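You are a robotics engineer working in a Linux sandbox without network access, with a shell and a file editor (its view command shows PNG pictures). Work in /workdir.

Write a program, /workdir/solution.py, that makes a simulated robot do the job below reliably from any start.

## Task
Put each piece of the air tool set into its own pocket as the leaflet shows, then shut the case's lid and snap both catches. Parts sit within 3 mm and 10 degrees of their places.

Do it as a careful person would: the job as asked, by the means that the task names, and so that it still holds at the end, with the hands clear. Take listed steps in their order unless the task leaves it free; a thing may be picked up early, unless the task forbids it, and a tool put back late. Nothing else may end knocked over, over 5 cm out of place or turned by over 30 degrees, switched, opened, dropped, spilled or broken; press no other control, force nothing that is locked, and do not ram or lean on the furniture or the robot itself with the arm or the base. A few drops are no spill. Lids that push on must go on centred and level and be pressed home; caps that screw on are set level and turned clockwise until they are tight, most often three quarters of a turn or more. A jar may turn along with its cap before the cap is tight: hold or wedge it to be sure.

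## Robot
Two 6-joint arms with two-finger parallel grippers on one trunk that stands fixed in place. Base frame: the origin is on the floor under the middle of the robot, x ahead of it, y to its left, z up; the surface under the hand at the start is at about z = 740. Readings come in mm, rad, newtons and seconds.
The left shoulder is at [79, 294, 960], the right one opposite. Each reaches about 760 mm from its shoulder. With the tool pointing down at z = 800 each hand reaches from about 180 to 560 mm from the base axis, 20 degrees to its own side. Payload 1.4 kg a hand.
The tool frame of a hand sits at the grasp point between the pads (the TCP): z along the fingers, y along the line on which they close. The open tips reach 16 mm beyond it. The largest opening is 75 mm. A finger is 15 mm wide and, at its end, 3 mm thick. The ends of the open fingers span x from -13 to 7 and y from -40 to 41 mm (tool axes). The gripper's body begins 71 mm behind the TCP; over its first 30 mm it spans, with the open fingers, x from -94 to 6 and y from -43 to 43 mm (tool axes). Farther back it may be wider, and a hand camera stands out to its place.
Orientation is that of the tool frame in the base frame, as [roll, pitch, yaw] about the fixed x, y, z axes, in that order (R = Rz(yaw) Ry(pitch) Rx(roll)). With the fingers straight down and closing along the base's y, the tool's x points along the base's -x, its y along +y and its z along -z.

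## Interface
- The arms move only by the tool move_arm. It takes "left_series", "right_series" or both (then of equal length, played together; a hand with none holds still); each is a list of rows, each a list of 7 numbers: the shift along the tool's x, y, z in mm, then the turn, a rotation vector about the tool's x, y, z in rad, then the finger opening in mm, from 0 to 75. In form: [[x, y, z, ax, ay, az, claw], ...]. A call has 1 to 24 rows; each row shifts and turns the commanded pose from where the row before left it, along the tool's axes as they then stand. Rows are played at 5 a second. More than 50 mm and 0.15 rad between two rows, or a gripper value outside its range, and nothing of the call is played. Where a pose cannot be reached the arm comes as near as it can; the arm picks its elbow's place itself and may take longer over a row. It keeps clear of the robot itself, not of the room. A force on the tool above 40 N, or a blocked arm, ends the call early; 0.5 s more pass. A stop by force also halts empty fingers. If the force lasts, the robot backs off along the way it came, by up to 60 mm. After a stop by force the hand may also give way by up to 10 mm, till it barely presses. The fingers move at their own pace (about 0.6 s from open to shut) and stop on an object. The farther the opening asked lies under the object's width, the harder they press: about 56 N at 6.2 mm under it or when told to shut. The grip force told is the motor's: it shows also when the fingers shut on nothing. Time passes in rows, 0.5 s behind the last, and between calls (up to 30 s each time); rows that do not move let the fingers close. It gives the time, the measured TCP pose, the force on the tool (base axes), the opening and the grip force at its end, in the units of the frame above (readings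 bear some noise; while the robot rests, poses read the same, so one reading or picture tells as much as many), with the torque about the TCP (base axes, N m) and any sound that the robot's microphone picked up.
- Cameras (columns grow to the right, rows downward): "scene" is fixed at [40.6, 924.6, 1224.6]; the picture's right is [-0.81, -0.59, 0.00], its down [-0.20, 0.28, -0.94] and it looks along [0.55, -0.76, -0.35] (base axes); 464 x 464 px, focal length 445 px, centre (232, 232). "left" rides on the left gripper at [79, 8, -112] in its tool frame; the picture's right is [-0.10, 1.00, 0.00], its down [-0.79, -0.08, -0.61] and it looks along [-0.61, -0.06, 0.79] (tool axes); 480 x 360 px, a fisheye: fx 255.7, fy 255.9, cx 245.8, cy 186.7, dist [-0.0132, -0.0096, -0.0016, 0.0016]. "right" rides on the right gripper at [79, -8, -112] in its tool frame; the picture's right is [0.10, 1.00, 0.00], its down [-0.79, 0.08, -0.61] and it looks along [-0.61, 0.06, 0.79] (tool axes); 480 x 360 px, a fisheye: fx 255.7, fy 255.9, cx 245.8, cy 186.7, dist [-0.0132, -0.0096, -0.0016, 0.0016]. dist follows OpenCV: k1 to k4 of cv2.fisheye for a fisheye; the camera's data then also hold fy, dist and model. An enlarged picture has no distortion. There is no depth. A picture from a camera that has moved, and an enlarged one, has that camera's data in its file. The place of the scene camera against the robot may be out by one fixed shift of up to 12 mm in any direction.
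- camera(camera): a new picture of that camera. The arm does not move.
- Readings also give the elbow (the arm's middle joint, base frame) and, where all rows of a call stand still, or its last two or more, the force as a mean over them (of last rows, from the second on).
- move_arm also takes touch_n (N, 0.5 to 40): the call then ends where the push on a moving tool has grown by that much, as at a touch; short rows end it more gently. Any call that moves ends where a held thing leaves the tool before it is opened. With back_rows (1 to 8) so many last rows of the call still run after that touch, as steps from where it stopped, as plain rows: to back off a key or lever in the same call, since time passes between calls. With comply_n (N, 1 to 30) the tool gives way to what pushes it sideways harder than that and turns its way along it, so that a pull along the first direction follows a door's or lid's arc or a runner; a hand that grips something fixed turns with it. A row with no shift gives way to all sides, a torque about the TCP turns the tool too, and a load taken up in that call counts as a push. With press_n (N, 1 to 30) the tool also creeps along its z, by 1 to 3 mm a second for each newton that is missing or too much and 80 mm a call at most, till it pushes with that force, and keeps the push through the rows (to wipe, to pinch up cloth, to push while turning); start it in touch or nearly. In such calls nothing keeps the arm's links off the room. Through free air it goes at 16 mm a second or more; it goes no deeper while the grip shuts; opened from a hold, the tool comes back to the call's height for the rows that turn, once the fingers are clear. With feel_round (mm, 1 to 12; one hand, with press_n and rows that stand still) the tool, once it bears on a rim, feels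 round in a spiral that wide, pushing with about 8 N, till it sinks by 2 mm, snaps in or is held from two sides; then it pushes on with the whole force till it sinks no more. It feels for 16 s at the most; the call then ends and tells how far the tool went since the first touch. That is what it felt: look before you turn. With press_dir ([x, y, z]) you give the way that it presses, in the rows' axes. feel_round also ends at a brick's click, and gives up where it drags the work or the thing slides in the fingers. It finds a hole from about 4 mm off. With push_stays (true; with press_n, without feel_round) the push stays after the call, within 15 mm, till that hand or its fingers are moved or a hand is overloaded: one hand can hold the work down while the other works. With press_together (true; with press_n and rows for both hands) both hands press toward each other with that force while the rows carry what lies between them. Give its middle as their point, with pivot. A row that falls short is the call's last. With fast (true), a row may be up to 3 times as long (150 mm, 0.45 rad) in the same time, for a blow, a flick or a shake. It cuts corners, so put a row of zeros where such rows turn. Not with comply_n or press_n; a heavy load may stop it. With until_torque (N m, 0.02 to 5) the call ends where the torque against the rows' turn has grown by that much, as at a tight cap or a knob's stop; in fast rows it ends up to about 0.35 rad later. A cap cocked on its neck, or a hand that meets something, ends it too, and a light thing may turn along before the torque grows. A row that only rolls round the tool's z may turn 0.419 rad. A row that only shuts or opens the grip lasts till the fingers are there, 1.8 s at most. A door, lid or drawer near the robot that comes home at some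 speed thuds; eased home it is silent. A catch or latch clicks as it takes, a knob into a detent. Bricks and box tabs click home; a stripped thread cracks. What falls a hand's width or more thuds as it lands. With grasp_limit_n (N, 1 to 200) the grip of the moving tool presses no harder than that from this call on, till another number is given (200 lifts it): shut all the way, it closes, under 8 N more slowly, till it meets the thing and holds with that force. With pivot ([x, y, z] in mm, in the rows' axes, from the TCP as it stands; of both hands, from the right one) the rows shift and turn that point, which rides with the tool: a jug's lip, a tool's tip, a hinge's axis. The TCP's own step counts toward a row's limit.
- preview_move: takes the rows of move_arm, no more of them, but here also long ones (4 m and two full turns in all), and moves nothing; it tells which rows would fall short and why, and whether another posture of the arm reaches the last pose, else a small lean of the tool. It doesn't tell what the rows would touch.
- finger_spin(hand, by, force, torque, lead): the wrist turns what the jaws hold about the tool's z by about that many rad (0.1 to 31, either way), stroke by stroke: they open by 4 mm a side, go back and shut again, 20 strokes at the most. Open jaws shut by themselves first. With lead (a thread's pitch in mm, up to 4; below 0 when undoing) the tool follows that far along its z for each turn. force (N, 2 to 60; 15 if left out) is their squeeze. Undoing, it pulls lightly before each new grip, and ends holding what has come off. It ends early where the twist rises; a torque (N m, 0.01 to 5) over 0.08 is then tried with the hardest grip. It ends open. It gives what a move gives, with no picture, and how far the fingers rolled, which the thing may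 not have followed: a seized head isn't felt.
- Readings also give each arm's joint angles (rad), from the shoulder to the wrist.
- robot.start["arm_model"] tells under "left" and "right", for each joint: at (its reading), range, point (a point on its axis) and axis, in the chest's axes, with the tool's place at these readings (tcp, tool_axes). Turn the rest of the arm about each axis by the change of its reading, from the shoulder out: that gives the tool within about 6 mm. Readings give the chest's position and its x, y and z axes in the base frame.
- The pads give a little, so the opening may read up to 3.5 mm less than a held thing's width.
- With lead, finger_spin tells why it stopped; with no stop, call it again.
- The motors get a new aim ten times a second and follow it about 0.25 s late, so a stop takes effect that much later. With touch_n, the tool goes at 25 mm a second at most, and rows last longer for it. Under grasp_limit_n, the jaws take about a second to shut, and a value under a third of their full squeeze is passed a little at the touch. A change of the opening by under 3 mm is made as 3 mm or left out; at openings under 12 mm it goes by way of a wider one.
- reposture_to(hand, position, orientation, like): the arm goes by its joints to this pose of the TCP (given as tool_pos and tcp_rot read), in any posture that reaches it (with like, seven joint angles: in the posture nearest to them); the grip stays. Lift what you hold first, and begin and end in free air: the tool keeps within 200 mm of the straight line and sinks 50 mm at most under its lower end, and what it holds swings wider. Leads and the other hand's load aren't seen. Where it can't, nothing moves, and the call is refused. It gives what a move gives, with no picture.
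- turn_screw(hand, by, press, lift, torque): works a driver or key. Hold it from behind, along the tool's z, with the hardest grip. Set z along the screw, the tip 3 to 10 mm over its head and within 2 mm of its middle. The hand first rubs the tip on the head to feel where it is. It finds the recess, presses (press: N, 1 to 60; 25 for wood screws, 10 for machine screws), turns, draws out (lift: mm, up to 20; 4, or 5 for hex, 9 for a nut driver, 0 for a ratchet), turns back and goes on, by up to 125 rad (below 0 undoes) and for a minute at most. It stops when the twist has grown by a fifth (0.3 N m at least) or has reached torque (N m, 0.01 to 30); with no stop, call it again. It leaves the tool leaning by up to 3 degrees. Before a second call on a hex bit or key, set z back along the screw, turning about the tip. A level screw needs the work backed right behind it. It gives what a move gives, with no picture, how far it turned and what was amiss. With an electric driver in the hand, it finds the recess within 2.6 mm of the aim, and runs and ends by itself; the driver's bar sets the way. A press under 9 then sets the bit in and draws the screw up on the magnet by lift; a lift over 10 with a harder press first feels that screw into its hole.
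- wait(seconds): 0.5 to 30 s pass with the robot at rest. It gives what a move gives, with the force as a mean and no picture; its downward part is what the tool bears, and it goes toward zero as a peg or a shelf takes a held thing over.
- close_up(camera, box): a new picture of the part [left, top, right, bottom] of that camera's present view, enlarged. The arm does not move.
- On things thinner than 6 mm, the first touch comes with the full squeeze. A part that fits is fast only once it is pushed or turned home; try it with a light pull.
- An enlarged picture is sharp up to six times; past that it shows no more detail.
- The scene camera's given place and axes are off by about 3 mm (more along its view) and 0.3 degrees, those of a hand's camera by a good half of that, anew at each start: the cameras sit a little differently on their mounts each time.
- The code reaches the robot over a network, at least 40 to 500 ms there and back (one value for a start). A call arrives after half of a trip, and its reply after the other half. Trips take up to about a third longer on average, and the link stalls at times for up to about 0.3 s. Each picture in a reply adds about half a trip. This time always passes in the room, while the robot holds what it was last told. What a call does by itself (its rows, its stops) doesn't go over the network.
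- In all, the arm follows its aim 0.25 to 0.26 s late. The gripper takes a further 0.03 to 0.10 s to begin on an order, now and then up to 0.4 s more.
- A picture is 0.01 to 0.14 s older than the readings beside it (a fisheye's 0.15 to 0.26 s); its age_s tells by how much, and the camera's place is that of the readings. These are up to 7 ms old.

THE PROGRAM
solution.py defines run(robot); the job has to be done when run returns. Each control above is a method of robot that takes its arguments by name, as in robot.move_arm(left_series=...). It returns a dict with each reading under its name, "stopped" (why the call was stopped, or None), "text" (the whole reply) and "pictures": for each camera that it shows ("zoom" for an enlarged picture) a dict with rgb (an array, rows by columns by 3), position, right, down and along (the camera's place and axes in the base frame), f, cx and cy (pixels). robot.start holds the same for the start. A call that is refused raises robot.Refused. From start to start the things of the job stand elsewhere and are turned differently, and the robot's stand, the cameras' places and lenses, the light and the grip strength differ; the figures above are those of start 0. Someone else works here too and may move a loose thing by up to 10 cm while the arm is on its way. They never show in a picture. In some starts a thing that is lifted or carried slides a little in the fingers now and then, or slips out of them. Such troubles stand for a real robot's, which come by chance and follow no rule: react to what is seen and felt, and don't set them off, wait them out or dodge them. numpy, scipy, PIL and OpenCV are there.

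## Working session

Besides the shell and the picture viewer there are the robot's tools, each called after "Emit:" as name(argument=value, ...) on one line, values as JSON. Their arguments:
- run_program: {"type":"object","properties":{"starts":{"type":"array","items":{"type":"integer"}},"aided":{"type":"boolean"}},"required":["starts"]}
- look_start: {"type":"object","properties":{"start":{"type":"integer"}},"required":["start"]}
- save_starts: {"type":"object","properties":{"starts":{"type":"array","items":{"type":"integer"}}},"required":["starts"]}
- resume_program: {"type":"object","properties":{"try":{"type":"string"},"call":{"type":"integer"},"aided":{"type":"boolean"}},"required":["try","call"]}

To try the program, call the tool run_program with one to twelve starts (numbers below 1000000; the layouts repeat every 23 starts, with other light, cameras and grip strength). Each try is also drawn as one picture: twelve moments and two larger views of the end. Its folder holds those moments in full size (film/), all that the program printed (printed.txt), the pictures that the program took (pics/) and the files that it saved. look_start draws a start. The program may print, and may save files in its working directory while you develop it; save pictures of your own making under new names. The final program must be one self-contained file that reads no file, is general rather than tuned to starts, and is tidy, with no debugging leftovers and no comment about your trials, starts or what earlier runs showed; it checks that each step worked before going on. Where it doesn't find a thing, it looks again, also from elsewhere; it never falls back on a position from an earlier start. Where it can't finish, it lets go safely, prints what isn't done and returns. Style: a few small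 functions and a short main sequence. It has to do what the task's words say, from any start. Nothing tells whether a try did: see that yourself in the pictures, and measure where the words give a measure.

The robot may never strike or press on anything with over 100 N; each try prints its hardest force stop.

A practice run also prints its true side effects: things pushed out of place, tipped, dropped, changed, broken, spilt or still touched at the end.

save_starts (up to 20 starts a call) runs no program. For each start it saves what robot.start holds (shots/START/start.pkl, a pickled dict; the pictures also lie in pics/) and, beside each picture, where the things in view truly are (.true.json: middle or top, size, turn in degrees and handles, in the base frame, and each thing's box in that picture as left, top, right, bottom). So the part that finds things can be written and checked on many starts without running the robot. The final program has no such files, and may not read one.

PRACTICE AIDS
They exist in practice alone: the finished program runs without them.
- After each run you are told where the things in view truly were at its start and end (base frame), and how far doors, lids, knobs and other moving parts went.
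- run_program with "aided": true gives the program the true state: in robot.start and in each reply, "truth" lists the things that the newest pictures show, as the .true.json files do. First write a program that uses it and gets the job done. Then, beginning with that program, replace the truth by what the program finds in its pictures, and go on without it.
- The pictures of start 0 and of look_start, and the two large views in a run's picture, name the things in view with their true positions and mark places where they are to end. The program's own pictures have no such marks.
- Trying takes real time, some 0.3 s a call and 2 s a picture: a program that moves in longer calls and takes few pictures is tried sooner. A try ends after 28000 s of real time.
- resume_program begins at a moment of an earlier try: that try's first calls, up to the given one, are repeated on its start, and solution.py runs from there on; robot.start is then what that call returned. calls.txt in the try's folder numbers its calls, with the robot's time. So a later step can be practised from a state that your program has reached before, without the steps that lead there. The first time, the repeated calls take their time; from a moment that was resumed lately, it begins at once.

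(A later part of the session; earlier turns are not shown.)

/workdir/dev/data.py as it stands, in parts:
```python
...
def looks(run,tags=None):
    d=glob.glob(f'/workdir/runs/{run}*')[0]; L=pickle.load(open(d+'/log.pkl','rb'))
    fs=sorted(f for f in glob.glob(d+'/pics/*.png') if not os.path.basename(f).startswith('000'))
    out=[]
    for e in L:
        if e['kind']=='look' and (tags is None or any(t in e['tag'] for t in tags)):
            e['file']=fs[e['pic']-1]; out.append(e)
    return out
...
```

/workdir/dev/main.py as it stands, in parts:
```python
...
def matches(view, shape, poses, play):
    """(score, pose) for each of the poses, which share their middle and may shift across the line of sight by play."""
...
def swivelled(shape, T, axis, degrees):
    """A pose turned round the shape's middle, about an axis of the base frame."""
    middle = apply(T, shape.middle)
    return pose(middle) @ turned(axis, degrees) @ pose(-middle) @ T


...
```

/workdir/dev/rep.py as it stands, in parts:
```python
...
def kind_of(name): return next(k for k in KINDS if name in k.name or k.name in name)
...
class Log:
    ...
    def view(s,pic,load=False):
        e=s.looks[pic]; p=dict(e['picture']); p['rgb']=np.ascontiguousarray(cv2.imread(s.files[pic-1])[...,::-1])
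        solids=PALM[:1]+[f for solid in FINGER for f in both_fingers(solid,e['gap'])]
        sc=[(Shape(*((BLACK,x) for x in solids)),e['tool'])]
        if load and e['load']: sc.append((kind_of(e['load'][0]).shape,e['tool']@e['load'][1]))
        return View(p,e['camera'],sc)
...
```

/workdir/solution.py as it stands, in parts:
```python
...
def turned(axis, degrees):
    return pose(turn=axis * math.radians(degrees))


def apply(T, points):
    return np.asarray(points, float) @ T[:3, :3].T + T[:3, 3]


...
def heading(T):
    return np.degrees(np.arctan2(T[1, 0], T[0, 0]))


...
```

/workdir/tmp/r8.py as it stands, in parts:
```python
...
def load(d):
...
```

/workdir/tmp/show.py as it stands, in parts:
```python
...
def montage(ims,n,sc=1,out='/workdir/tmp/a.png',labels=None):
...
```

```bash
cd /workdir; cat dev/show.py 2>/dev/null || cat tmp/show.py; cat > tmp/z5.py <<'EOF'
from rep import *
out=pickle.load(open('tmp/confirms.pkl','rb'))
ims=[]
for run,pics in (('055_start27',(69,70,71,72,73,193)),('061_start91',(81,82,83,84,179,216))):
    L=Log(run)
    for p in pics:
        v=L.view(p); ims.append(v.picture['rgb'])
M=np.vstack([np.hstack([cv2.resize(i,(480,480)) for i in ims[k:k+3]]) for k in range(0,12,3)])
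cv2.imwrite('tmp/a.png',M[...,::-1])
EOF
./py tmp/z5.py; grep -n "def face" -A28 solution.py; sed -n 660,700p solution.py
```

```text
import sys,pickle,numpy as np,cv2
def montage(ims,n,sc=1,out='/workdir/tmp/a.png',labels=None):
    H=max(i.shape[0] for i in ims); W=max(i.shape[1] for i in ims); rows=(len(ims)+n-1)//n
    M=np.zeros((rows*H,n*W,3),np.uint8)
    for k,i in enumerate(ims):
        i=np.ascontiguousarray(i[...,::-1])
        if labels is not None: cv2.putText(i,str(labels[k]),(3,int(14/min(sc,1))),0,0.5/min(sc,1),(0,255,255),1 if sc>.7 else 2)
        M[k//n*H:k//n*H+i.shape[0],k%n*W:k%n*W+i.shape[1]]=i
    if sc!=1: M=cv2.resize(M,None,fx=sc,fy=sc,interpolation=cv2.INTER_AREA if sc<1 else cv2.INTER_CUBIC)
    cv2.imwrite(out,M); print(M.shape)
if __name__=='__main__':
    d=pickle.load(open(f'runs/{sys.argv[1]}/log.pkl','rb'))
    E=[(i,e) for i,e in enumerate(d['log']) if e['kind']=='pic' and any(t in e['tag'] for t in sys.argv[4:])]
    montage([e['p']['rgb'] for i,e in E],int(sys.argv[2]),float(sys.argv[3]),labels=[f"{i} {e['tag']}" for i,e in E])
1160:def face(site, arm, point, turn, pitch, range_):
1161-    """Go to look at a point, as nearly as can be from that turn round it. Gives whether there is such a place."""
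1162-    turns = *np.linspace(turn, 0, 4), 25, -25, 50, -50
1163-    for margin, turn, lean, more in itertools.product((30, 12), turns, (0, 8, 16, 30), (0, 60, 120)):
1164-        T = viewpoint(arm, point, azimuth(arm, point) + turn * arm.sign, pitch - lean, range_ + more)
1165-        if can_stand(site, arm, T, margin):
1166-            travel(site, arm, T)
1167-            return True
1168-    return False
1169-
1170-
1171-def azimuth(arm, point):
1172-    return np.degrees(np.arctan2(point[1] - arm.base[1], point[0] - arm.base[0]))
1173-
1174-
1175-# ---------------------------------------------------------------- finding the case and calibrating on it
1176-
1177-def search_case(site):
1178-    """Look for the case from where the hands are, then from other places."""
1179-    for spot in (None, (450, 0), (450, 200), (450, -200)):
1180-        for arm in site.arms:
1181-            if spot:
1182-                arm.follow([arm.inverse(hand((300, spot[1] / 2 + 220 * arm.sign, 1040), -25 * arm.sign, -15))])
1183-            view = arm.look()
1184-            rough = spot_case(view, pose((480, 0, TABLE + FOAM_HEIGHT)), (220, 280), range(-24, 25, 4),
1185-                              (0.88, 0.94, 1, 1.06, 1.12))
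1186-            case, met = fit_case(view, rough, (12, 8, 5, 3, 2, 1.5, 1))
1187-            if met > 0.7:
1188-                return levelled(case)
    for _, part in sorted(ranked, key=merit_of, reverse=True):
        if sum(p.kind is part.kind for p in known) < counts[part.kind] and not any(overlap(part, p) for p in known):
            known.append(part)
    return known[len(parts):]


def recognise(looks, counts, known=()):
    """The known parts and the others in looks, each a (view, centre, reach). A find is blanked out to show more."""
    parts = list(known)
    while looks:
        kinds = [kind for kind in KINDS if sum(part.kind is kind for part in parts) < counts[kind]]
        new = identify([found for look in looks for found in candidates(*look, kinds)], parts, counts)
        looks = [look for look in looks if kinds and any(norm(part.middle - look[1]) < 1.4 * look[2] for part in new)]
        for view, _, _ in looks:
            view.screens += [(part.kind.shape, part.pose) for part in new]
        parts += new
    return parts


def agreed(views, shape, poses, play):
    """The best (score, pose) in all views together, moved to where their lines of sight to it meet."""
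    found = max(zip(*(matches(view, shape, poses, play) for view in views)), key=lambda row: sum(map(merit_of, row)))
    middles = [apply(T, shape.middle) for _, T in found]
    rays = [unit(middle - view.eye) for view, middle in zip(views, middles)]
    trusts = [1.001 * np.eye(3) - np.outer(ray, ray) for ray in rays]
    meeting = np.linalg.solve(sum(trusts), sum(trust @ middle for trust, middle in zip(trusts, middles)))
    return np.mean([score for score, _ in found]), pose(meeting - middles[0]) @ found[0][1]


def settle(views, kind, T):
    """Turn and shift a pose any way until it suits the views best. Gives (merit, pose)."""
    shape, mets = kind.shape, []
    score, T = agreed(views, shape, [T], 22)
    for step in (20, 20, 10, 10):
        turns = [swivelled(shape, T, axis, angle) for axis in (X, Y, Z) for angle in (-step, step)]
        score, T = agreed(views, shape, [T] + turns, 8)
    for view in views:
        seen, met = fit(view, shape, T, (3, 3, 3, 5, 5, 5), SPANS)
        T, mets = pose(apply(T, shape.middle) - apply(seen, shape.middle)) @ seen, mets + [met]
    roll = np.degrees(np.arctan2(T[2, 0], T[2, 2])) if kind.rolls else 0
    return score + np.mean(mets), swivelled(shape, T, T[:3, 1], roll)
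```

View /workdir/tmp/a.png

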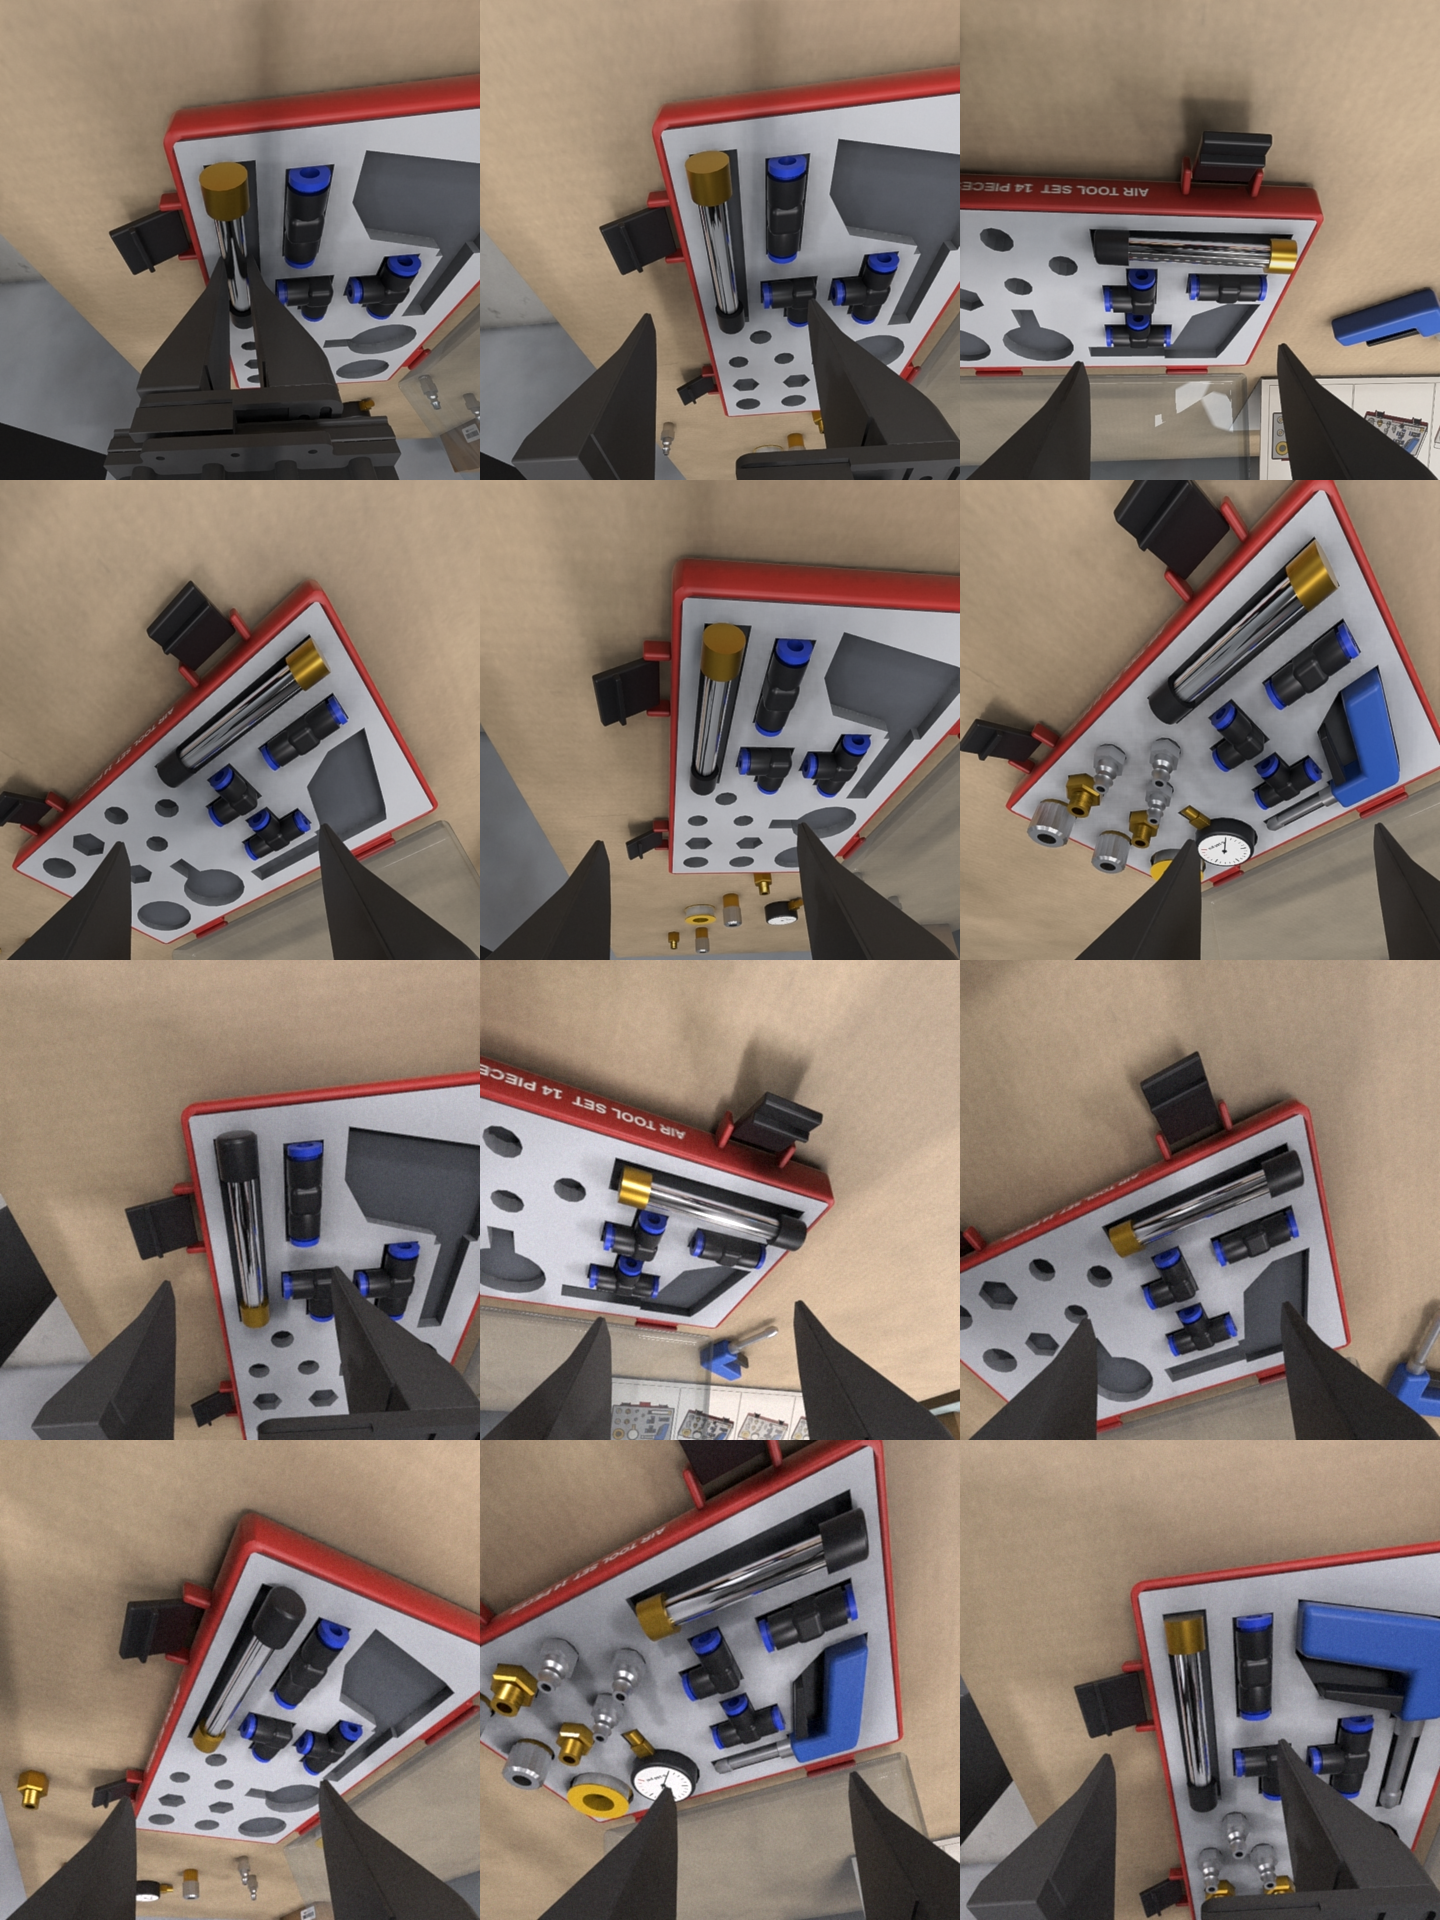

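```bash
cd /workdir; sed -n 560,660p solution.py; sed -n 1245,1366p solution.py
```

```text
    labels = np.full((STAMP, STAMP), 9, np.uint8)
    for i in np.argsort([-norm(solid.mean(0) - eye) for solid in solids]):
        flat = (eye + (solids[i] - eye) * eye[2] / (eye[2] - solids[i][:, 2:]))[:, 1::-1] * scale + STAMP // 2
        label = GREY if shape.colours[i] in (CHROME, FACET) else int(shape.colours[i])
        cv2.fillConvexPoly(labels, cv2.convexHull(np.round(flat * 8).astype(np.int32)), label, shift=3)
    layers = (labels[..., None] == np.arange(5)).astype(np.float32)
    edges = edge_map(cv2.GaussianBlur(layers, (0, 0), 0.7), 0.3)
    inner, outer = (cv2.dilate(np.float32(labels < 9), np.ones((size, size))) for size in (5, 13))
    rim = (outer - inner)[..., None] / np.sum(outer - inner)
    areas = np.sqrt(np.bincount(labels.ravel())[:4], dtype=np.float32)
    return np.dstack([layers[..., :4] / (areas * areas.sum() + 1) - rim, edges / np.sum(edges ** 2)]) / 2


def matches(view, shape, poses, play):
    """(score, pose) for each of the poses, which share their middle and may shift across the line of sight by play."""
    middle = apply(poses[0], shape.middle)
    frame = pose(middle)
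    frame[:3, :3] = np.linalg.svd((middle - view.eye)[None])[2][::-1].T
    reach = shape.radius + 0.6 * play + 8
    scale = (STAMP // 2 + 0.01) / reach
    spectrum = fft.rfft2(picture_maps(view, frame, reach, scale), axes=(0, 1))
    shifts = fft.fftfreq(STAMP) * STAMP / scale
    allowed = np.hypot(shifts[:, None], shifts) <= play
    for T in poses:
        weights = fft.rfft2(stamp(shape, inv(frame) @ T, apply(inv(frame), view.eye), scale), axes=(0, 1))
        scores = fft.irfft2(np.einsum('ijk,ijk->ij', spectrum, weights.conj()), (STAMP, STAMP))
        row, col = np.unravel_index(np.where(allowed, scores, -1).argmax(), scores.shape)
        yield scores[row, col], pose(frame[:3, :2] @ shifts[[row, col]]) @ T


def match(view, shape, poses, play):
    return max(matches(view, shape, poses, play), key=merit_of)


def swivelled(shape, T, axis, degrees):
    """A pose turned round the shape's middle, about an axis of the base frame."""
    middle = apply(T, shape.middle)
    return pose(middle) @ turned(axis, degrees) @ pose(-middle) @ T


def grounded(shape, T, eye, floor):
    """A pose slid along the line of sight until the shape rests at a height."""
    ray = apply(T, shape.middle) - eye
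    return pose(ray * (floor - apply(T, shape.points)[:, 2].min()) / ray[2]) @ T


def track(view, part):
    """The pose of a part that is thought to lie within some mm of where it did, and the share of its edges met."""
    shape, lean = part.kind.shape, 0.3 if part.stands else 4
    slack = (5, 5, 4, lean, lean, 6 if part.kind.period else 0.1)
    guesses = part.pose, match(view, shape, [part.pose], 14)[1]
    return max((fit(view, shape, guess, slack, SPANS) for guess in guesses), key=lambda entry: entry[1])


def best_heading(view, kind, stance, spot, floor):
    """The best (score, pose) of a kind that rests in a stance on a floor and shows near a spot."""
    T = grounded(kind.shape, pose(spot - apply(stance, kind.shape.middle)) @ stance, view.eye, floor)
    yaws = np.arange(0, 360 if 1 < tilt(stance) < 179 else kind.period or 1, kind.yaw_step)
    score, T = match(view, kind.shape, [swivelled(kind.shape, T, Z, yaw) for yaw in yaws], 0.5 * kind.radius + 6)
    return score, grounded(kind.shape, T, view.eye, floor)


def likely_spots(view, centre, reach, kinds):
    """The (kind, spot) in a level square where black, blue, brass and edges lie together in enough amounts."""
    maps = picture_maps(view, pose(centre), reach, 1)
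    amounts = cv2.blur(np.dstack([maps[..., :3], norm(maps[..., 4:], axis=2)]), (3, 3))[::3, ::3]
    for kind in kinds:
        sigma, needs = 0.65 * kind.radius, np.r_[kind.areas, 30 * kind.radius]
        near = (cv2.GaussianBlur(amounts, (0, 0), sigma / 3) * 2 * np.pi * sigma ** 2 / (needs + 1))[..., needs > 60]
        merit = np.prod(near / (near + 0.6), 2)
        peaks = merit == cv2.dilate(merit, np.ones((int(sigma / 3) * 2 + 1,) * 2))
        for row, col in np.argwhere(peaks & (near.min(2) > 0.07)):
            yield kind, centre + (3 * row - reach, 3 * col - reach, 0)


def candidates(view, centre, reach, kinds):
    """Where in a square of the table the kinds may lie the right way up, as (score, kind, pose, view)."""
    for kind, spot in likely_spots(view, np.array([*centre[:2], TABLE]), reach, kinds):
        score, T = best_heading(view, kind, pose(), spot, TABLE)
        if score > 0.25:
            yaws = np.linspace(-0.5, 0.5, 5) * kind.yaw_step if kind.period else [0]
            score, T = match(view, kind.shape, [swivelled(kind.shape, T, Z, yaw) for yaw in yaws], 8)
            yield score, kind, grounded(kind.shape, T, view.eye, TABLE), view


def overlap(a, b):
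    """Whether two parts seem to lie in the same place."""
    return (a.kind.shape.apart(apply(inv(a.pose), [b.middle])) < 10
            or b.kind.shape.apart(apply(inv(b.pose), [a.middle])) < 10 or norm(a.middle - b.middle) < 25)


def identify(found, parts, counts):
    """The further parts that best explain the candidates, with no more of a kind in all than counts allows."""
    ranked, known = [], list(parts)
    for score, kind, T, view in found:
        if score > 0.3:
            seen, met = fit(view, kind.shape, T, (5, 5, 2, 0.3, 0.3, 10 if kind.period else 0.3))
            if met > 0.45 and score + met > 1.05:
                rank = (score + met) * (kind.areas.sum() + 100) ** 0.12
                ranked.append((rank, Part(kind, raised(seen, T[2, 3] - seen[2, 3]))))
    for _, part in sorted(ranked, key=merit_of, reverse=True):
    first = site.case

    def misses(x):
        site.arms[0].errors, site.arms[1].errors = (x[:30] * spread).reshape(2, 15)
        site.case = first @ pose((x[30], x[31], 0), Z * x[32] / 100)
        rows = []
        for arm, bent, camera in sightings:
            tool = arm.forward(q := bent + arm.errors[:6])
            rows += [twist(inv(tool) @ site.case @ camera @ inv(arm.mount)) * (2, 2, 2, 450, 450, 450),
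                     (tool - arm.reading(q))[:3, 3] / 25]       # the fingertips lie near where they are read
        rows += [4 * (apply(arm.mount, arm.pinch) - PINCH) for arm in site.arms if arm.pinch is not None]
        return np.concatenate([*rows, x[:30], x[30:] / 30])

    start = np.r_[np.ravel([arm.errors for arm in site.arms]) / spread, 0, 0, 0]
    left = misses(least_squares(misses, start, loss='soft_l1', f_scale=2, max_nfev=15).x)
    return [sighting for i, sighting in enumerate(sightings) if norm(left[9 * i:9 * i + 6]) < 15]


def calibrate(site):
    """Find the case, and learn from views of it in many postures where the hands and cameras truly are."""
    site.case, sightings = search_case(site), []
    for arm in site.arms:
        seen = len(sightings)
        for turn, pitch, range_, aside in ((0, -10, 360, 0), (50, -15, 300, 40), (75, 5, 260, -40), (15, -40, 330, -70),
                                           (0, 10, 230, 80), (-45, 0, 250, -50), (-70, -15, 300, 60),
                                           (-20, -35, 250, 0), (25, -15, 210, -60), (0, -25, 440, 0)):
            middle = apply(site.case, (-20, aside * arm.sign, 0))
            stands = (viewpoint(arm, middle, azimuth(arm, middle) + turn * arm.sign * share, pitch - lean, range_)
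                      for share in (1, 0.7, 0.4) for lean in (0, 15, 30))
            T = next((T for T in stands if can_stand(site, arm, T, 45)), None)
            if T is None:
                continue
            travel(site, arm, T)
            if arm.pinch is None:
                sight_fingers(arm)
            view = arm.look(site.case[:3, 3], 165)
            rough = spot_case(view, site.case, (50, 50), (-6, -3, 0, 3, 6), (0.94, 1, 1.06))
            case, met = fit_case(view, rough, (8, 5, 3, 2, 1, 0.7))
            if met > 0.7:
                sightings.append((arm, arm.bent, inv(case) @ view.camera))
                solve_errors(site, sightings)
        if len(sightings) - seen < 4:
            raise Trouble(f'the {arm.side} hand could not be calibrated')
    solve_errors(site, solve_errors(site, sightings))
    site.home = site.case


# ---------------------------------------------------------------- finding the parts

def look_at_table(site, arm, point, radius):
    view = arm.look(np.asarray(point, float), radius)
    view.screens.append((TRAY, site.case))
    return view


def look_at_part(site, arm, part, border):
    radius = part.kind.radius + border
    return look_at_table(site, arm, part.middle, radius) if part.stands else arm.look(part.middle, radius)


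def note_parts(site, parts):
    """Enter newly seen parts in place of the older entries that they supersede."""
    older = [old for old in site.loose if not any(overlap(old, new) for new in parts)]
    for kind, count in site.counts().items():
        seen = [part for part in parts if part.kind is kind]
        others = sorted((part for part in older if part.kind is kind),
                        key=lambda old: -min([norm(old.middle - new.middle) for new in seen], default=0))
        older = [part for part in older if part not in others[max(count - len(seen), 0):]]
    site.loose = older + parts
    site.standing += [part.middle[:2] for part in parts]


def take_in(site, looks):
    """Note the parts in looks, also those that only show through the open lid."""
    parts, behind = recognise(looks, site.counts()), apply(site.case, (190, 0, -14))
    veiled = [(view.unveiled(), behind, 150) for view, centre, reach in looks if norm(centre - behind) < reach + 150]
    note_parts(site, recognise(veiled, site.counts(), parts))


def table_looks(site, arm, aside):
    """Pictures of an arm's side of the table; aside shifts the places looked from."""
    for x, pitch, range_ in ((300, 0, 390), (505, -15, 400), (710, -30, 430)):
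        middle = np.array([x, (330 + aside) * arm.sign, TABLE])
        for y in (110, 330, 550) if face(site, arm, middle, -azimuth(arm, middle) * arm.sign, pitch, range_) else ():
            centre = np.array([x, y * arm.sign, TABLE + 10])
            yield look_at_table(site, arm, centre, 160), centre, 165


def survey(site, aside=0):
    take_in(site, [look for arm in site.arms for look in table_looks(site, arm, aside)])


def look_behind(site, arm):
    """Note the parts behind the case, while the lid is down."""
    looks = []
    for y in (90, -90):
        centre = apply(site.case, (200, y, -14))
        if face(site, arm, centre, 0, -25, 300):
            looks.append((look_at_table(site, arm, centre, 130), centre, 135))
            looks[-1][0].screens.append((LID, site.case @ lid_frame(site.lid)))
    note_parts(site, recognise(looks, site.counts()))


def look_again(site, arm, part):
    """A close look at a loose part and its neighbours. Gives whether it still lies about where it did."""
    kind, radius = part.kind, part.kind.radius + 45
    view = look_at_part(site, arm, part, 45)
    T, met = track(view, part)
    seen = recognise([(view, part.middle, radius)], site.counts()) if part.stands else []
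    there = [other for other in seen if overlap(other, part)]
    if there and there[0].kind is kind:
        turn = heading(inv(there[0].pose) @ part.pose)
        anew = there[0].pose @ turned(Z, round(turn / kind.period) * kind.period if kind.period else turn)
        T = max((T, met), track(view, Part(kind, anew)), key=lambda entry: entry[1])[0]
    elif there or met < (0.6 if part.stands else 0.4):
        site.loose.remove(part)
        if part.stands:
            take_in(site, [(look_at_table(site, arm, part.middle, 170), part.middle, 170)])
        return False
    part.pose = raised(T, part.middle[2] - apply(T, kind.shape.middle)[2])
    note_parts(site, [part] + [other for other in seen if other not in there])
    return True
```

```bash
cd /workdir; X="reply: None" W=170 ./n 061_start91 0 150 | cut -c1-170 | head -48; X="reply: None" W=170 ./n 061_start91 485 565 | cut -c1-170 | head -50; diff <(cat runs/061_start91/solution.py | head -5) /dev/null
```

```text
[69] SURVEY pic 40 () {} missing []
[72] again pic 41 straight connector (array([-6.2, -1.9, 0. ]), 0)
[72] PICK straight connector left [617.6 468.6 748.2] z0 -0.05 yaw -15 pitch -37 tilt 0 w 48 t 182.50
[79] load pic 43 met 0.93 n 1 gap 46.80 grip [ 2.2 0.2 0.2 0.3 -3.9 0.5]
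[79] INSERT yaw 1 pitch -33 q [0.28, 0.52, 2.08, -0.02, 1.73, 0.24] z -5.20
[81] load pic 44 met 0.88 n 2 gap 46.80 grip [ 2.2 0.2 0.2 0.3 -3.9 0.5]
[81] case met 0.92 miss [ 1. -0.1 20.7 0.4 -0. 0. ] z 15.53 znom 16.90 mid [-30.6 98.4 23.8] TRUE [-28. 98. 24.] yaw 180 tilt 5 case [502.0
[83] case met 0.87 miss [ 0.8 -1.9 5.1 -0.4 0.1 0. ] z -0.10 znom 1.27 mid [-30.4 100. 8.2] TRUE [-27. 100. 8.] yaw 180 tilt 5 case [502.0
[85] load pic 46 met 0.81 n 2 gap 46.80 grip [ 2.3 0.2 0.2 0.3 -3.9 0.5]
[85] case met 0.92 miss [ 1.6 -1.3 20.4 -0.3 -0.2 -0.3] z 15.17 znom 16.50 mid [-31.2 99.5 23.4] TRUE [-28. 99. 23.] yaw 180 tilt 5 case [502.0
[87] case met 0.89 miss [-0.3 0.1 1.1 0. 0.4 0.1] z -4.09 znom -2.75 mid [-29.5 98.1 4.2] TRUE [-26. 98. 4.] yaw 180 tilt 5 case [502.0
[91] SEATED pic 48 straight connector met 0.95 [-0.8 0.1 0.7] mid [-29.7 98.2 3.1] TRUE [-27. 98. 3.] yaw 180 tilt 0 case [502.0
[93] again pic 49 elbow connector (array([-5.7, -1.9, 0. ]), 1)
[93] PICK elbow connector left [444.9 492.9 748.2] z0 -0.04 yaw 33 pitch 0 tilt 0 w 32 t 220.80
[99] load pic 51 met 0.89 n 1 gap 31.30 grip [-0.6 0.4 -1. 0.1 0. 1.2]
[99] INSERT yaw -89 pitch 0 q [0.43, 0.92, 1.3, 0.92, 1.57, -1.11] z -5.16
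[102] load pic 52 met 0.89 n 2 gap 31.30 grip [-0.6 0.4 -1. 0.1 0. 1.2]
[102] case met 0.88 miss [-0.4 1.7 21. 0.2 -0.3 -0.1] z 15.88 znom 15.95 mid [-26.1 38. 24.1] TRUE [-23. 38. 25.] yaw 1 tilt 1 case [502.0, 
[104] case met 0.91 miss [-0.3 -1.8 4.7 -0.3 -0.3 0.1] z -0.43 znom -0.36 mid [-26. 34.5 7.8] TRUE [-23. 34. 8.] yaw 1 tilt 1 case [502.0, 
[106] load pic 54 met 0.91 n 2 gap 31.30 grip [-0.5 0.4 -1.2 0.1 0. 1.2]
[106] case met 0.87 miss [-1.2 -1.2 18.5 -0.2 0. 0.1] z 13.37 znom 13.18 mid [-26.9 35.1 21.6] TRUE [-24. 35. 22.] yaw 1 tilt 1 case [502.0, 
[108] case met 0.91 miss [ 0.4 0.7 0.5 0. -0.2 -0.1] z -4.65 znom -4.84 mid [-25.3 37. 3.6] TRUE [-22. 37. 4.] yaw 1 tilt 1 case [502.0, 
[112] SEATED pic 56 elbow connector met 0.96 [ 0. 0.7 -0.2] mid [-25.7 36.3 3.1] TRUE [-23. 37. 3.] yaw 0 tilt 0 case [502.0, 
[115] again pic 57 tee connector (array([-1.7, -6.1, 0. ]), 0)
[115] PICK tee connector left [584.6 602.5 748.2] z0 -0.04 yaw 69 pitch -37 tilt 0 w 32 t 264.20
[122] load pic 59 met 0.94 n 1 gap 31.00 grip [ 0.6 -0. -1.7 -0.8 -0.4 -0.7]
[122] INSERT yaw -91 pitch -37 q [0.18, 0.94, 1.3, 0.79, 0.94, -1.36] z -5.05
[125] load pic 60 met 0.91 n 2 gap 31.00 grip [ 0.6 -0. -1.7 -0.8 -0.4 -0.7]
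[125] case met 0.89 miss [ 0.2 0.6 20.5 0.4 -0.3 0.3] z 15.49 znom 16.19 mid [18.3 41.7 23.7] TRUE [22. 41. 24.] yaw 0 tilt 2 case [502.0, 100
[127] case met 0.87 miss [ 2.5 2.8 5.2 0. -0.6 0.5] z 0.13 znom 0.82 mid [20.5 44. 8.3] TRUE [24. 44. 8.] yaw 1 tilt 2 case [502.0, 100
[129] load pic 62 met 0.87 n 2 gap 31.00 grip [ 0.5 -0. -1.6 -0.8 -0.4 -0.7]
[129] case met 0.88 miss [ 1.4 2.7 16. 0.1 0.1 0.5] z 10.93 znom 11.67 mid [19.5 43.9 19.2] TRUE [23. 44. 19.] yaw 1 tilt 1 case [502.0, 100
[131] case met 0.88 miss [ 0.2 -2.1 4.8 -0.2 -0.2 -0.2] z -0.30 znom 0.43 mid [18.2 39.2 7.9] TRUE [22. 39. 8.] yaw 0 tilt 2 case [502.0, 100
[133] load pic 64 met 0.91 n 2 gap 31.00 grip [ 0.6 -0. -1.8 -0.8 -0.4 -0.7]
[133] case met 0.89 miss [-1.5 -3.1 17.1 -0.2 0.2 -0.5] z 12.06 znom 12.71 mid [16.6 38.3 20.3] TRUE [20. 38. 20.] yaw 0 tilt 1 case [502.0, 100
[135] case met 0.87 miss [ 0.6 0.6 0.8 -0.2 -0.3 0.2] z -4.22 znom -3.57 mid [18.6 41.9 4. ] TRUE [22. 42. 4.] yaw 0 tilt 2 case [502.0, 100
[139] SEATED pic 66 tee connector met 0.90 [0.7 0.1 0.4] mid [18.1 41.2 3.1] TRUE [22. 41. 3.] yaw 0 tilt 0 case [502.0, 100
[142] again pic 67 tire chuck (array([1. , 2.8, 0. ]), 0)
[142] PICK tire chuck left [522.4 386.6 749.1] z0 0.10 yaw 59 pitch 0 tilt 0 w 12 t 317.40
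[148] load pic 69 met 0.90 n 1 gap 11.50 grip [ 0.3 -0.1 -3.8 0. 0.7 0. ]
[148] SET DOWN [442.1 415. ] 120.00 tilt 0
[150] load pic 70 met 0.88 n 2 gap 11.50 grip [ 0.3 -0.1 -3.8 0. 0.7 0. ]
[485] SEATED pic 175 quick coupler met 0.78 [-1.2 -1. 0. ] mid [ -58.5 -111.9 6.5] TRUE [ -57. -112. 6.] yaw 239 tilt 0 case [49
[488] SEATED pic 176 straight connector met 0.97 [-0.6 -0.4 0.1] mid [-29.7 98.2 3.1] TRUE [-26. 99. 4.] yaw 180 tilt 0 case [495.0
[489] SEATED pic 177 elbow connector met 0.90 [ 0.9 0.5 -0.1] mid [-25.7 36.3 3.1] TRUE [-21. 38. 3.] yaw 0 tilt 0 case [495.0, 
[490] SEATED pic 178 tee connector met 0.93 [0.7 0.5 0. ] mid [18.1 41.2 3.1] TRUE [22. 42. 3.] yaw 0 tilt 0 case [495.0, 101
[491] NOT SEATED pic 179 tire chuck met 0.51 [-0.2 0.9 -1.2] mid [-61.5 72.7 3. ] TRUE [-55. 77. 7.] yaw 179 tilt 9 case [495.0
[492] SEATED pic 180 blow gun met 0.67 [-0.2 1.2 0.7] mid [30.6 63.2 2. ] TRUE [33. 64. 2.] yaw 0 tilt 0 case [495.0, 101
[495] SEATED pic 181 steel nipple met 0.89 [-0. -0.4 -0.1] mid [-24.6 -32.8 10.5] TRUE [-21. -33. 10.] yaw 120 tilt 0 case [495.0
[496] SEATED pic 182 steel nipple met 0.89 [-0.1 0.3 0.3] mid [-62.5 -32.8 10.5] TRUE [-60. -33. 10.] yaw 241 tilt 0 case [495.0
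[497] SEATED pic 183 steel nipple met 0.86 [-0.3 0.1 -0.1] mid [-43.6 -1.8 10.5] TRUE [-40. -2. 10.] yaw 59 tilt 0 case [495.0,
[498] SEATED pic 184 tape roll met 0.93 [-0.1 -0.4 0. ] mid [ 45.8 -101.8 3. ] TRUE [ 48. -102. 3.] yaw -49 tilt 0 case [49
[499] SEATED pic 185 dial gauge met 0.87 [-1. -0.9 -1.1] mid [ 35.3 -37.8 2.5] TRUE [ 38. -38. 2.] yaw -2 tilt 0 case [495.0,
[500] SEATED pic 186 hex reducer met 0.98 [-0.4 -0.4 -0.2] mid [-11.7 -71.8 8. ] TRUE [ -9. -72. 8.] yaw 120 tilt 0 case [495.0
[501] SEATED pic 187 hex reducer met 0.99 [-0.3 -0.5 -0.4] mid [-58.5 -71.8 8. ] TRUE [-55. -72. 8.] yaw -60 tilt 0 case [495.0
[502] SEATED pic 188 quick coupler met 0.92 [-0.9 -0.7 0. ] mid [ -11.7 -111.9 6.5] TRUE [ -9. -113. 6.] yaw 179 tilt 0 case [49
[503] SEATED pic 189 quick coupler met 0.74 [-0.9 -1.1 0. ] mid [ -58.5 -111.9 6.5] TRUE [ -57. -112. 6.] yaw 239 tilt 0 case [49
[510] JUDGE pic 192 tire chuck [437.2 174.3 772. ] True [(1.22, 3), (1.22, 3), (1.21, 4)] loose [(array([438.3, 177.5, 771.8]), 3)] TRUE [440.0, 178.0, 771.0] 9
[512] PICK tire chuck left [438.3 177.5 771.8] z0 22.80 yaw 89 pitch 0 tilt 3 w 12 t 1101.60
[517] reply: stopped in row 3 (left hand): the held thing left the tool; the commanded pose is now the measured one ['stopped in row 3 (left hand): the held thing left th
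[517] >> Setback: the tire chuck slipped out of the jaws.
[522] RELOCATE pic 195 left met 0.91 [498.9 101.4] -0.14 lid 108.00 [108.0]
[524] SEATED pic 196 straight connector met 0.97 [-0.5 -0.4 0.1] mid [-29.7 98.2 3.1] TRUE [-26. 99. 4.] yaw 180 tilt 0 case [495.0
[525] SEATED pic 197 elbow connector met 0.89 [ 0.9 0.6 -0.2] mid [-25.7 36.3 3.1] TRUE [-21. 38. 3.] yaw 0 tilt 0 case [495.0, 
[526] SEATED pic 198 tee connector met 0.95 [0.7 0.5 0.1] mid [18.1 41.2 3.1] TRUE [22. 42. 3.] yaw 0 tilt 0 case [495.0, 101
[527] NOT SEATED pic 199 blow gun met 0.57 [ 0.5 0.6 -0.3] mid [30.6 63.2 2. ] TRUE [33. 64. 2.] yaw 0 tilt 0 case [495.0, 101
[530] SEATED pic 200 steel nipple met 0.87 [-0.1 -0.5 0.2] mid [-24.6 -32.8 10.5] TRUE [-21. -33. 10.] yaw 120 tilt 0 case [495.0
[531] SEATED pic 201 steel nipple met 0.88 [-0.2 0.2 0.2] mid [-62.5 -32.8 10.5] TRUE [-60. -33. 10.] yaw 241 tilt 0 case [495.0
[532] SEATED pic 202 steel nipple met 0.86 [-0.3 0.1 -0. ] mid [-43.6 -1.8 10.5] TRUE [-40. -2. 10.] yaw 59 tilt 0 case [495.0,
[533] SEATED pic 203 tape roll met 0.86 [-0. -0.5 -0. ] mid [ 45.8 -101.8 3. ] TRUE [ 48. -102. 3.] yaw -49 tilt 0 case [49
[534] SEATED pic 204 dial gauge met 0.88 [-1. -0.9 -0.7] mid [ 35.3 -37.8 2.5] TRUE [ 38. -38. 2.] yaw -2 tilt 0 case [495.0,
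[535] SEATED pic 205 hex reducer met 0.99 [-0.4 -0.4 -0.1] mid [-11.7 -71.8 8. ] TRUE [ -9. -72. 8.] yaw 120 tilt 0 case [495.0
[536] SEATED pic 206 hex reducer met 0.99 [-0.3 -0.5 -0.4] mid [-58.5 -71.8 8. ] TRUE [-55. -72. 8.] yaw -60 tilt 0 case [495.0
[537] SEATED pic 207 quick coupler met 0.91 [-1. -0.7 0. ] mid [ -11.7 -111.9 6.5] TRUE [ -9. -113. 6.] yaw 179 tilt 0 case [49
[538] SEATED pic 208 quick coupler met 0.73 [-0.9 -1.1 0. ] mid [ -58.5 -111.9 6.5] TRUE [ -57. -112. 6.] yaw 239 tilt 0 case [49
[545] JUDGE pic 211 tire chuck [438.6 177.1 772. ] True [(1.26, 3), (1.21, 4), (1.21, 3)] loose [(array([437.8, 178.2, 771.8]), 3)] TRUE [439.0, 178.0, 770.0] 9
[547] PICK tire chuck left [437.8 178.2 771.8] z0 22.77 yaw 89 pitch 0 tilt 3 w 12 t 1171.50
[553] load pic 213 met 0.92 n 1 gap 10.80 grip [-0.1 0.2 4.7 0. 0.2 -0.5]
[553] INSERT yaw -91 pitch -3 q [0.43, 0.75, 1.6, 0.81, 1.62, -1.15] z -6.00
[556] load pic 214 met 1.00 n 2 gap 10.80 grip [-0.1 0.2 4.7 0. 0.2 -0.5]
[556] case met 0.94 miss [ 1.3 0.1 19.6 -0.1 -0.4 0. ] z 13.63 znom 18.02 mid [-60.3 72.8 22.6] TRUE [-57. 73. 24.] yaw 0 tilt 6 case [495.0, 
[558] case met 0.96 miss [-0.5 -1.1 0.1 -0.1 0. -0.3] z -5.90 znom -1.51 mid [-62. 71.6 3.1] TRUE [-58. 72. 4.] yaw -1 tilt 6 case [495.0,
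[562] SEATED pic 216 tire chuck met 0.91 [-0.6 -0.9 -0.3] mid [-61.5 72.7 3. ] TRUE [-59. 72. 4.] yaw -1 tilt 9 case [495.0,
1,3d0
< import sys
< sys.path.insert(0,'/workdir/dev')
< from t_full import run
```

```bash
cd /workdir; sed -n 90,205p solution.py; cat > tmp/z6.py <<'EOF'
from rep import *
K=kind_of('chuck'); rows=[]
for d in sorted(glob.glob('runs/0[56]*')):
    if not os.path.exists(d+'/log.pkl'): continue
    try: L=Log(d[5:])
    except Exception as e: continue
    if L.dir!='/workdir/'+d: continue
    seen={}
    for e in L.log:
        if e['kind']=='fit' and e['name']=='tire chuck' and e['caller'] in('<genexpr>','identify','see_load','shows_seated') and e['pic'] in L.looks and e['met']>0.5:
            lk=L.looks[e['pic']]; t=[t for t in lk['truth'] or [] if 'chuck' in t['name']]
            if not t or norm(np.array(t[0]['centre'])-apply(e['T'],K.shape.middle))>25 or abs(e['T'][2,1])>0.3: continue
            err=(heading(e['T']@turned(Z,90))-90-(t[0]['yaw']+90)+180)%360-180
            key=(e['pic'])
            if key not in seen or e['met']>seen[key][3]: seen[key]=(d[5:],e['pic'],lk['tag'],e['met'],err,e['T'],e['caller'])
    rows+=seen.values()
pickle.dump(rows,open('tmp/chucks.pkl','wb'))
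import collections
print(collections.Counter((r[2],abs(r[4])>90) for r in rows))
for r in rows:
    if abs(r[4])>90: print(r[:3],round(r[3],2),round(r[4]),r[6])
EOF
./py tmp/z6.py
```

```text
# ---------------------------------------------------------------- shapes of the gripper, the case and the parts

# Chrome mirrors the table and has no outline to go by; a facet is flat steel that shows against the steel round it.
BLACK, BLUE, BRASS, GREY, HOLE, CHROME, FACET = range(7)


def circle(radius, centre=(0, 0), sides=32, first=0, last=360):
    angles = np.radians(np.linspace(first, last, sides, endpoint=last - first < 360))
    return centre + radius * np.c_[np.cos(angles), np.sin(angles)]


def prism(outline, low, high):
    return np.array([(x, y, z) for x, y in outline for z in (low, high)])


def block(xs, ys, zs):
    return np.array(list(itertools.product(xs, ys, zs)), float)


def post(radius, low, high, top_radius=None, sides=32):
    """An upright cylinder or cone."""
    ends = (radius, low), (top_radius or radius, high)
    return np.array([(x, y, z) for r, z in ends for x, y in circle(r, sides=sides)])


def rod(radius, start, end, height, yaw=0):
    """A lying cylinder that runs outward along the yaw."""
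    return apply(raised(turned(Z, yaw), height) @ turned(Y, 90), post(radius, start, end, sides=24))


def rounded(solid, radius):
    """A solid grown by a ball."""
    points = (solid[:, None] + radius * unit(block(*[(-1, 0, 1)] * 3))).reshape(-1, 3)
    return points[ConvexHull(points).vertices]


def skin(solid, step):
    """Points spread over the surface of a convex solid."""
    points = []
    for corners in solid[ConvexHull(solid).simplices]:
        n = int(norm(corners - np.roll(corners, 1, 0), axis=1).max() / step) + 1
        points += [np.array([i, j, n - i - j]) @ corners / n for i in range(n + 1) for j in range(n + 1 - i)]
    points = np.array(points)
    return np.vstack([solid, points[np.unique(np.round(points / step), axis=0, return_index=True)[1]]])


class Shape:
    """A thing made of coloured convex solids."""

    def __init__(self, *pieces):
        self.colours = np.array([colour for colour, _ in pieces])
        self.solids = [solid for _, solid in pieces]
        self.points = np.vstack(self.solids)
        self.low, self.high = self.points.min(0), self.points.max(0)
        self.middle, self.radius = (self.low + self.high) / 2, norm(self.high - self.low) / 2
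        planes = [np.unique(ConvexHull(solid).equations.round(4), axis=0) for solid in self.solids]
        self.planes = np.vstack(planes)
        self.firsts = np.cumsum([0] + [len(p) for p in planes[:-1]])

    def apart(self, points):
        """Roughly how far the nearest of the points lies outside."""
        return np.maximum.reduceat(points @ self.planes[:, :3].T + self.planes[:, 3], self.firsts, axis=1).min()

    def cast(self, eye, targets):
        """The first solid on each ray (-1 for none) and its depth, which is 1 at the target."""
        along = (targets - eye) @ self.planes[:, :3].T + 1e-9
        cut = -(self.planes[:, :3] @ eye + self.planes[:, 3]) / along
        enter = np.maximum.reduceat(np.where(along < 0, cut, 0), self.firsts, axis=1)
        leave = np.minimum.reduceat(np.where(along > 0, cut, np.inf), self.firsts, axis=1)
        depth = np.where(enter < leave, enter, np.inf)
        return np.where(np.isfinite(depth.min(1)), depth.argmin(1), -1), depth.min(1)

    def edges(self, eye):
        """Points, tangents and outward normals of the outlines and colour borders that show from the eye."""
        sight = unit(self.middle - eye)
        across = np.linalg.svd(sight[None])[2][1:].T
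        step = self.radius / 35
        points, tangents, normals, owners = [], [], [], []
        for index, solid in enumerate(self.solids):
            flat = (solid - eye) @ across / ((solid - eye) @ sight)[:, None] * norm(self.middle - eye)
            loop = cv2.convexHull(flat.astype(np.float32), returnPoints=False).ravel()
            loop = np.r_[loop, loop[0]]
            run = np.r_[0, np.cumsum(norm(np.diff(flat[loop], axis=0), axis=1))]
            at = np.interp(np.arange(step / 2, run[-1], step), run, np.arange(len(loop)))
            a, b = solid[loop[at.astype(int)]], solid[loop[at.astype(int) + 1]]
            normal = unit(np.cross(b - a, a - eye))
            points.append(a + (b - a) * (at % 1)[:, None])
            tangents.append(unit(b - a))
            normals.append(normal * np.sign(np.sum(normal * (a - solid.mean(0)), 1))[:, None])
            owners.append(np.full(len(at), index))
        points, tangents, normals, owners = map(np.concatenate, (points, tangents, normals, owners))
        inside, outside = (self.cast(eye, points + normals * side)[0] for side in (-0.25, 0.5))
        shows = (inside == owners) & ((outside < 0) | (self.colours[outside] != self.colours[owners]))
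        shows &= self.colours[owners] != CHROME
        return points[shows], tangents[shows], normals[shows]


# The gripper, in the tool frame. The finger is the one on the +y side, with the jaws shut.
FINGER = [np.vstack([block(xs, (0, thick), [z]) for xs, thick, z in levels]) for levels in (
    (((-6.5, 4.7), 2.2, 16), ((-18.5, 5.3), 4, 4), ((-33, 5.5), 7, -12)),
    (((-33, 5.5), 7, -12), ((-55, 6), 17, -37)),
    (((-55, 6), 17, -37), ((-94, 6), 23.5, -52), ((-94, 6), 23.5, -71)))]
PINCH = np.array([-2.5, 0, 11])     # the spot between the fingertips that a part is held by
PALM = [block((-96, 6), (-43, 43), (-92, -71)), block((-96, -76), (-15, 15), (-110, -90)),
        block((-72, -16), (-28, 28), (-200, -90)), block((-16, 75), (-14, 14), (-129, -117)),
        apply(pose((79, 0, -112)) @ turned(Y, -37.7), block((-11, 11), (-21, 21), (-22, 0)))]
BULK = np.vstack([*PALM, FINGER[2] + Y * 30, -(FINGER[2] + Y * 30) * (-1, 1, -1)])
FINGER_SKIN = np.vstack([skin(solid, step) for solid, step in zip(FINGER, (4, 8, 12))])
PALM_SKIN = np.vstack([skin(solid, 14) for solid in PALM])
WRIST_SKIN = np.vstack([skin(solid, 25) for solid in (rod(31, 0, 93, -74), block((-40, 32), (-36, 36), (-45, 32)))])


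def both_fingers(points, gap):
    return [(points + Y * gap / 2) * (1, side, 1) for side in (1, -1)]

Counter({('look_at_table', np.False_): 203, ('look_among', np.False_): 126, ('see_load', np.False_): 110, ('look_at_table', np.True_): 7, ('look_among', np.True_): 5, ('look_at_part', np.False_): 4, ('see_load', np.True_): 3})
('061_start91', 40, 'look_at_table') 0.67 180 identify
('061_start91', 67, 'look_at_table') 0.84 -180 <genexpr>
('061_start91', 68, 'look_at_table') 0.84 -180 <genexpr>
('061_start91', 70, 'see_load') 0.88 -180 see_load
('061_start91', 71, 'look_at_table') 0.85 -180 <genexpr>
('061_start91', 72, 'look_at_table') 0.84 -180 <genexpr>
('061_start91', 74, 'see_load') 0.88 180 see_load
('061_start91', 75, 'look_at_table') 0.82 -180 <genexpr>
('061_start91', 76, 'look_at_table') 0.79 -180 <genexpr>
('061_start91', 78, 'see_load') 0.87 179 see_load
('061_start91', 81, 'look_among') 0.54 -180 shows_seated
('061_start91', 84, 'look_among') 0.7 -180 shows_seated
('061_start91', 179, 'look_among') 0.51 180 shows_seated
('061_start91', 192, 'look_among') 0.57 -180 shows_seated
('061_start91', 211, 'look_among') 0.67 -177 shows_seated
```

```bash
cd /workdir; cat > tmp/z7.py <<'EOF'
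from rep import *
import collections
K=kind_of('chuck'); rows=pickle.load(open('tmp/chucks.pkl','rb')); logs={}; res=collections.defaultdict(list)
for run,pic,tag,met,err,T,caller in rows:
    if run not in logs: logs={run:Log(run)}
    v=logs[run].view(pic)
    if abs(err)>90: T=swivelled(K.shape,T,Z,180)
    F=swivelled(K.shape,T,Z,180)
    a,b=(s for s,_ in matches(v,K.shape,[T,F],3))
    res[tag].append((a-b,a,run,pic))
    if run=='061_start91': print(pic,tag,round(a,2),round(b,2))
for tag,r in res.items():
    r.sort(); print(tag,len(r),[(round(float(x[0]),2),round(float(x[1]),2),x[2],x[3]) for x in r[:5]],'median',np.median([x[0] for x in r]))
L=Log('061_start91'); montage([L.view(p).picture['rgb'] for p in (40,67,71)],3)
EOF
./py tmp/z7.py
```

```text
40 look_at_table 0.0 0.0
67 look_at_table 0.69 0.47
68 look_at_table 0.7 0.47
70 see_load 0.4 0.21
71 look_at_table 0.66 0.41
72 look_at_table 0.64 0.39
74 see_load 0.41 0.23
75 look_at_table 0.65 0.42
76 look_at_table 0.65 0.41
78 see_load 0.17 0.04
81 look_among 0.33 0.13
84 look_among 0.33 0.08
179 look_among 0.11 -0.04
192 look_among 0.26 0.02
211 look_among 0.23 -0.0
214 see_load 0.15 0.0
216 look_among 0.34 0.1
look_at_table 210 [(0.0, 0.0, '051_start46', 39), (0.0, 0.0, '051_start47', 39), (0.0, 0.0, '051_start50', 39), (0.0, 0.0, '051_start52', 39), (0.0, 0.0, '051_start53', 39)] median 0.25966197
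see_load 113 [(0.11, 0.11, '063_start113', 79), (0.12, 0.12, '063_start113', 75), (0.13, 0.17, '061_start91', 78), (0.13, 0.13, '063_start112', 63), (0.13, 0.16, '063_start107', 67)] median 0.18775024
look_among 131 [(0.15, 0.11, '061_start91', 179), (0.19, 0.28, '055_start27', 70), (0.19, 0.32, '055_start27', 73), (0.2, 0.33, '053_start76', 73), (0.2, 0.22, '061_start79', 69)] median 0.2441794
look_at_part 4 [(0.2, 0.42, '055_start36', 124), (0.2, 0.33, '055_start36', 123), (0.27, 0.36, '055_start36', 126), (0.29, 0.41, '055_start36', 127)] median 0.23369767
(480, 1440, 3)
```

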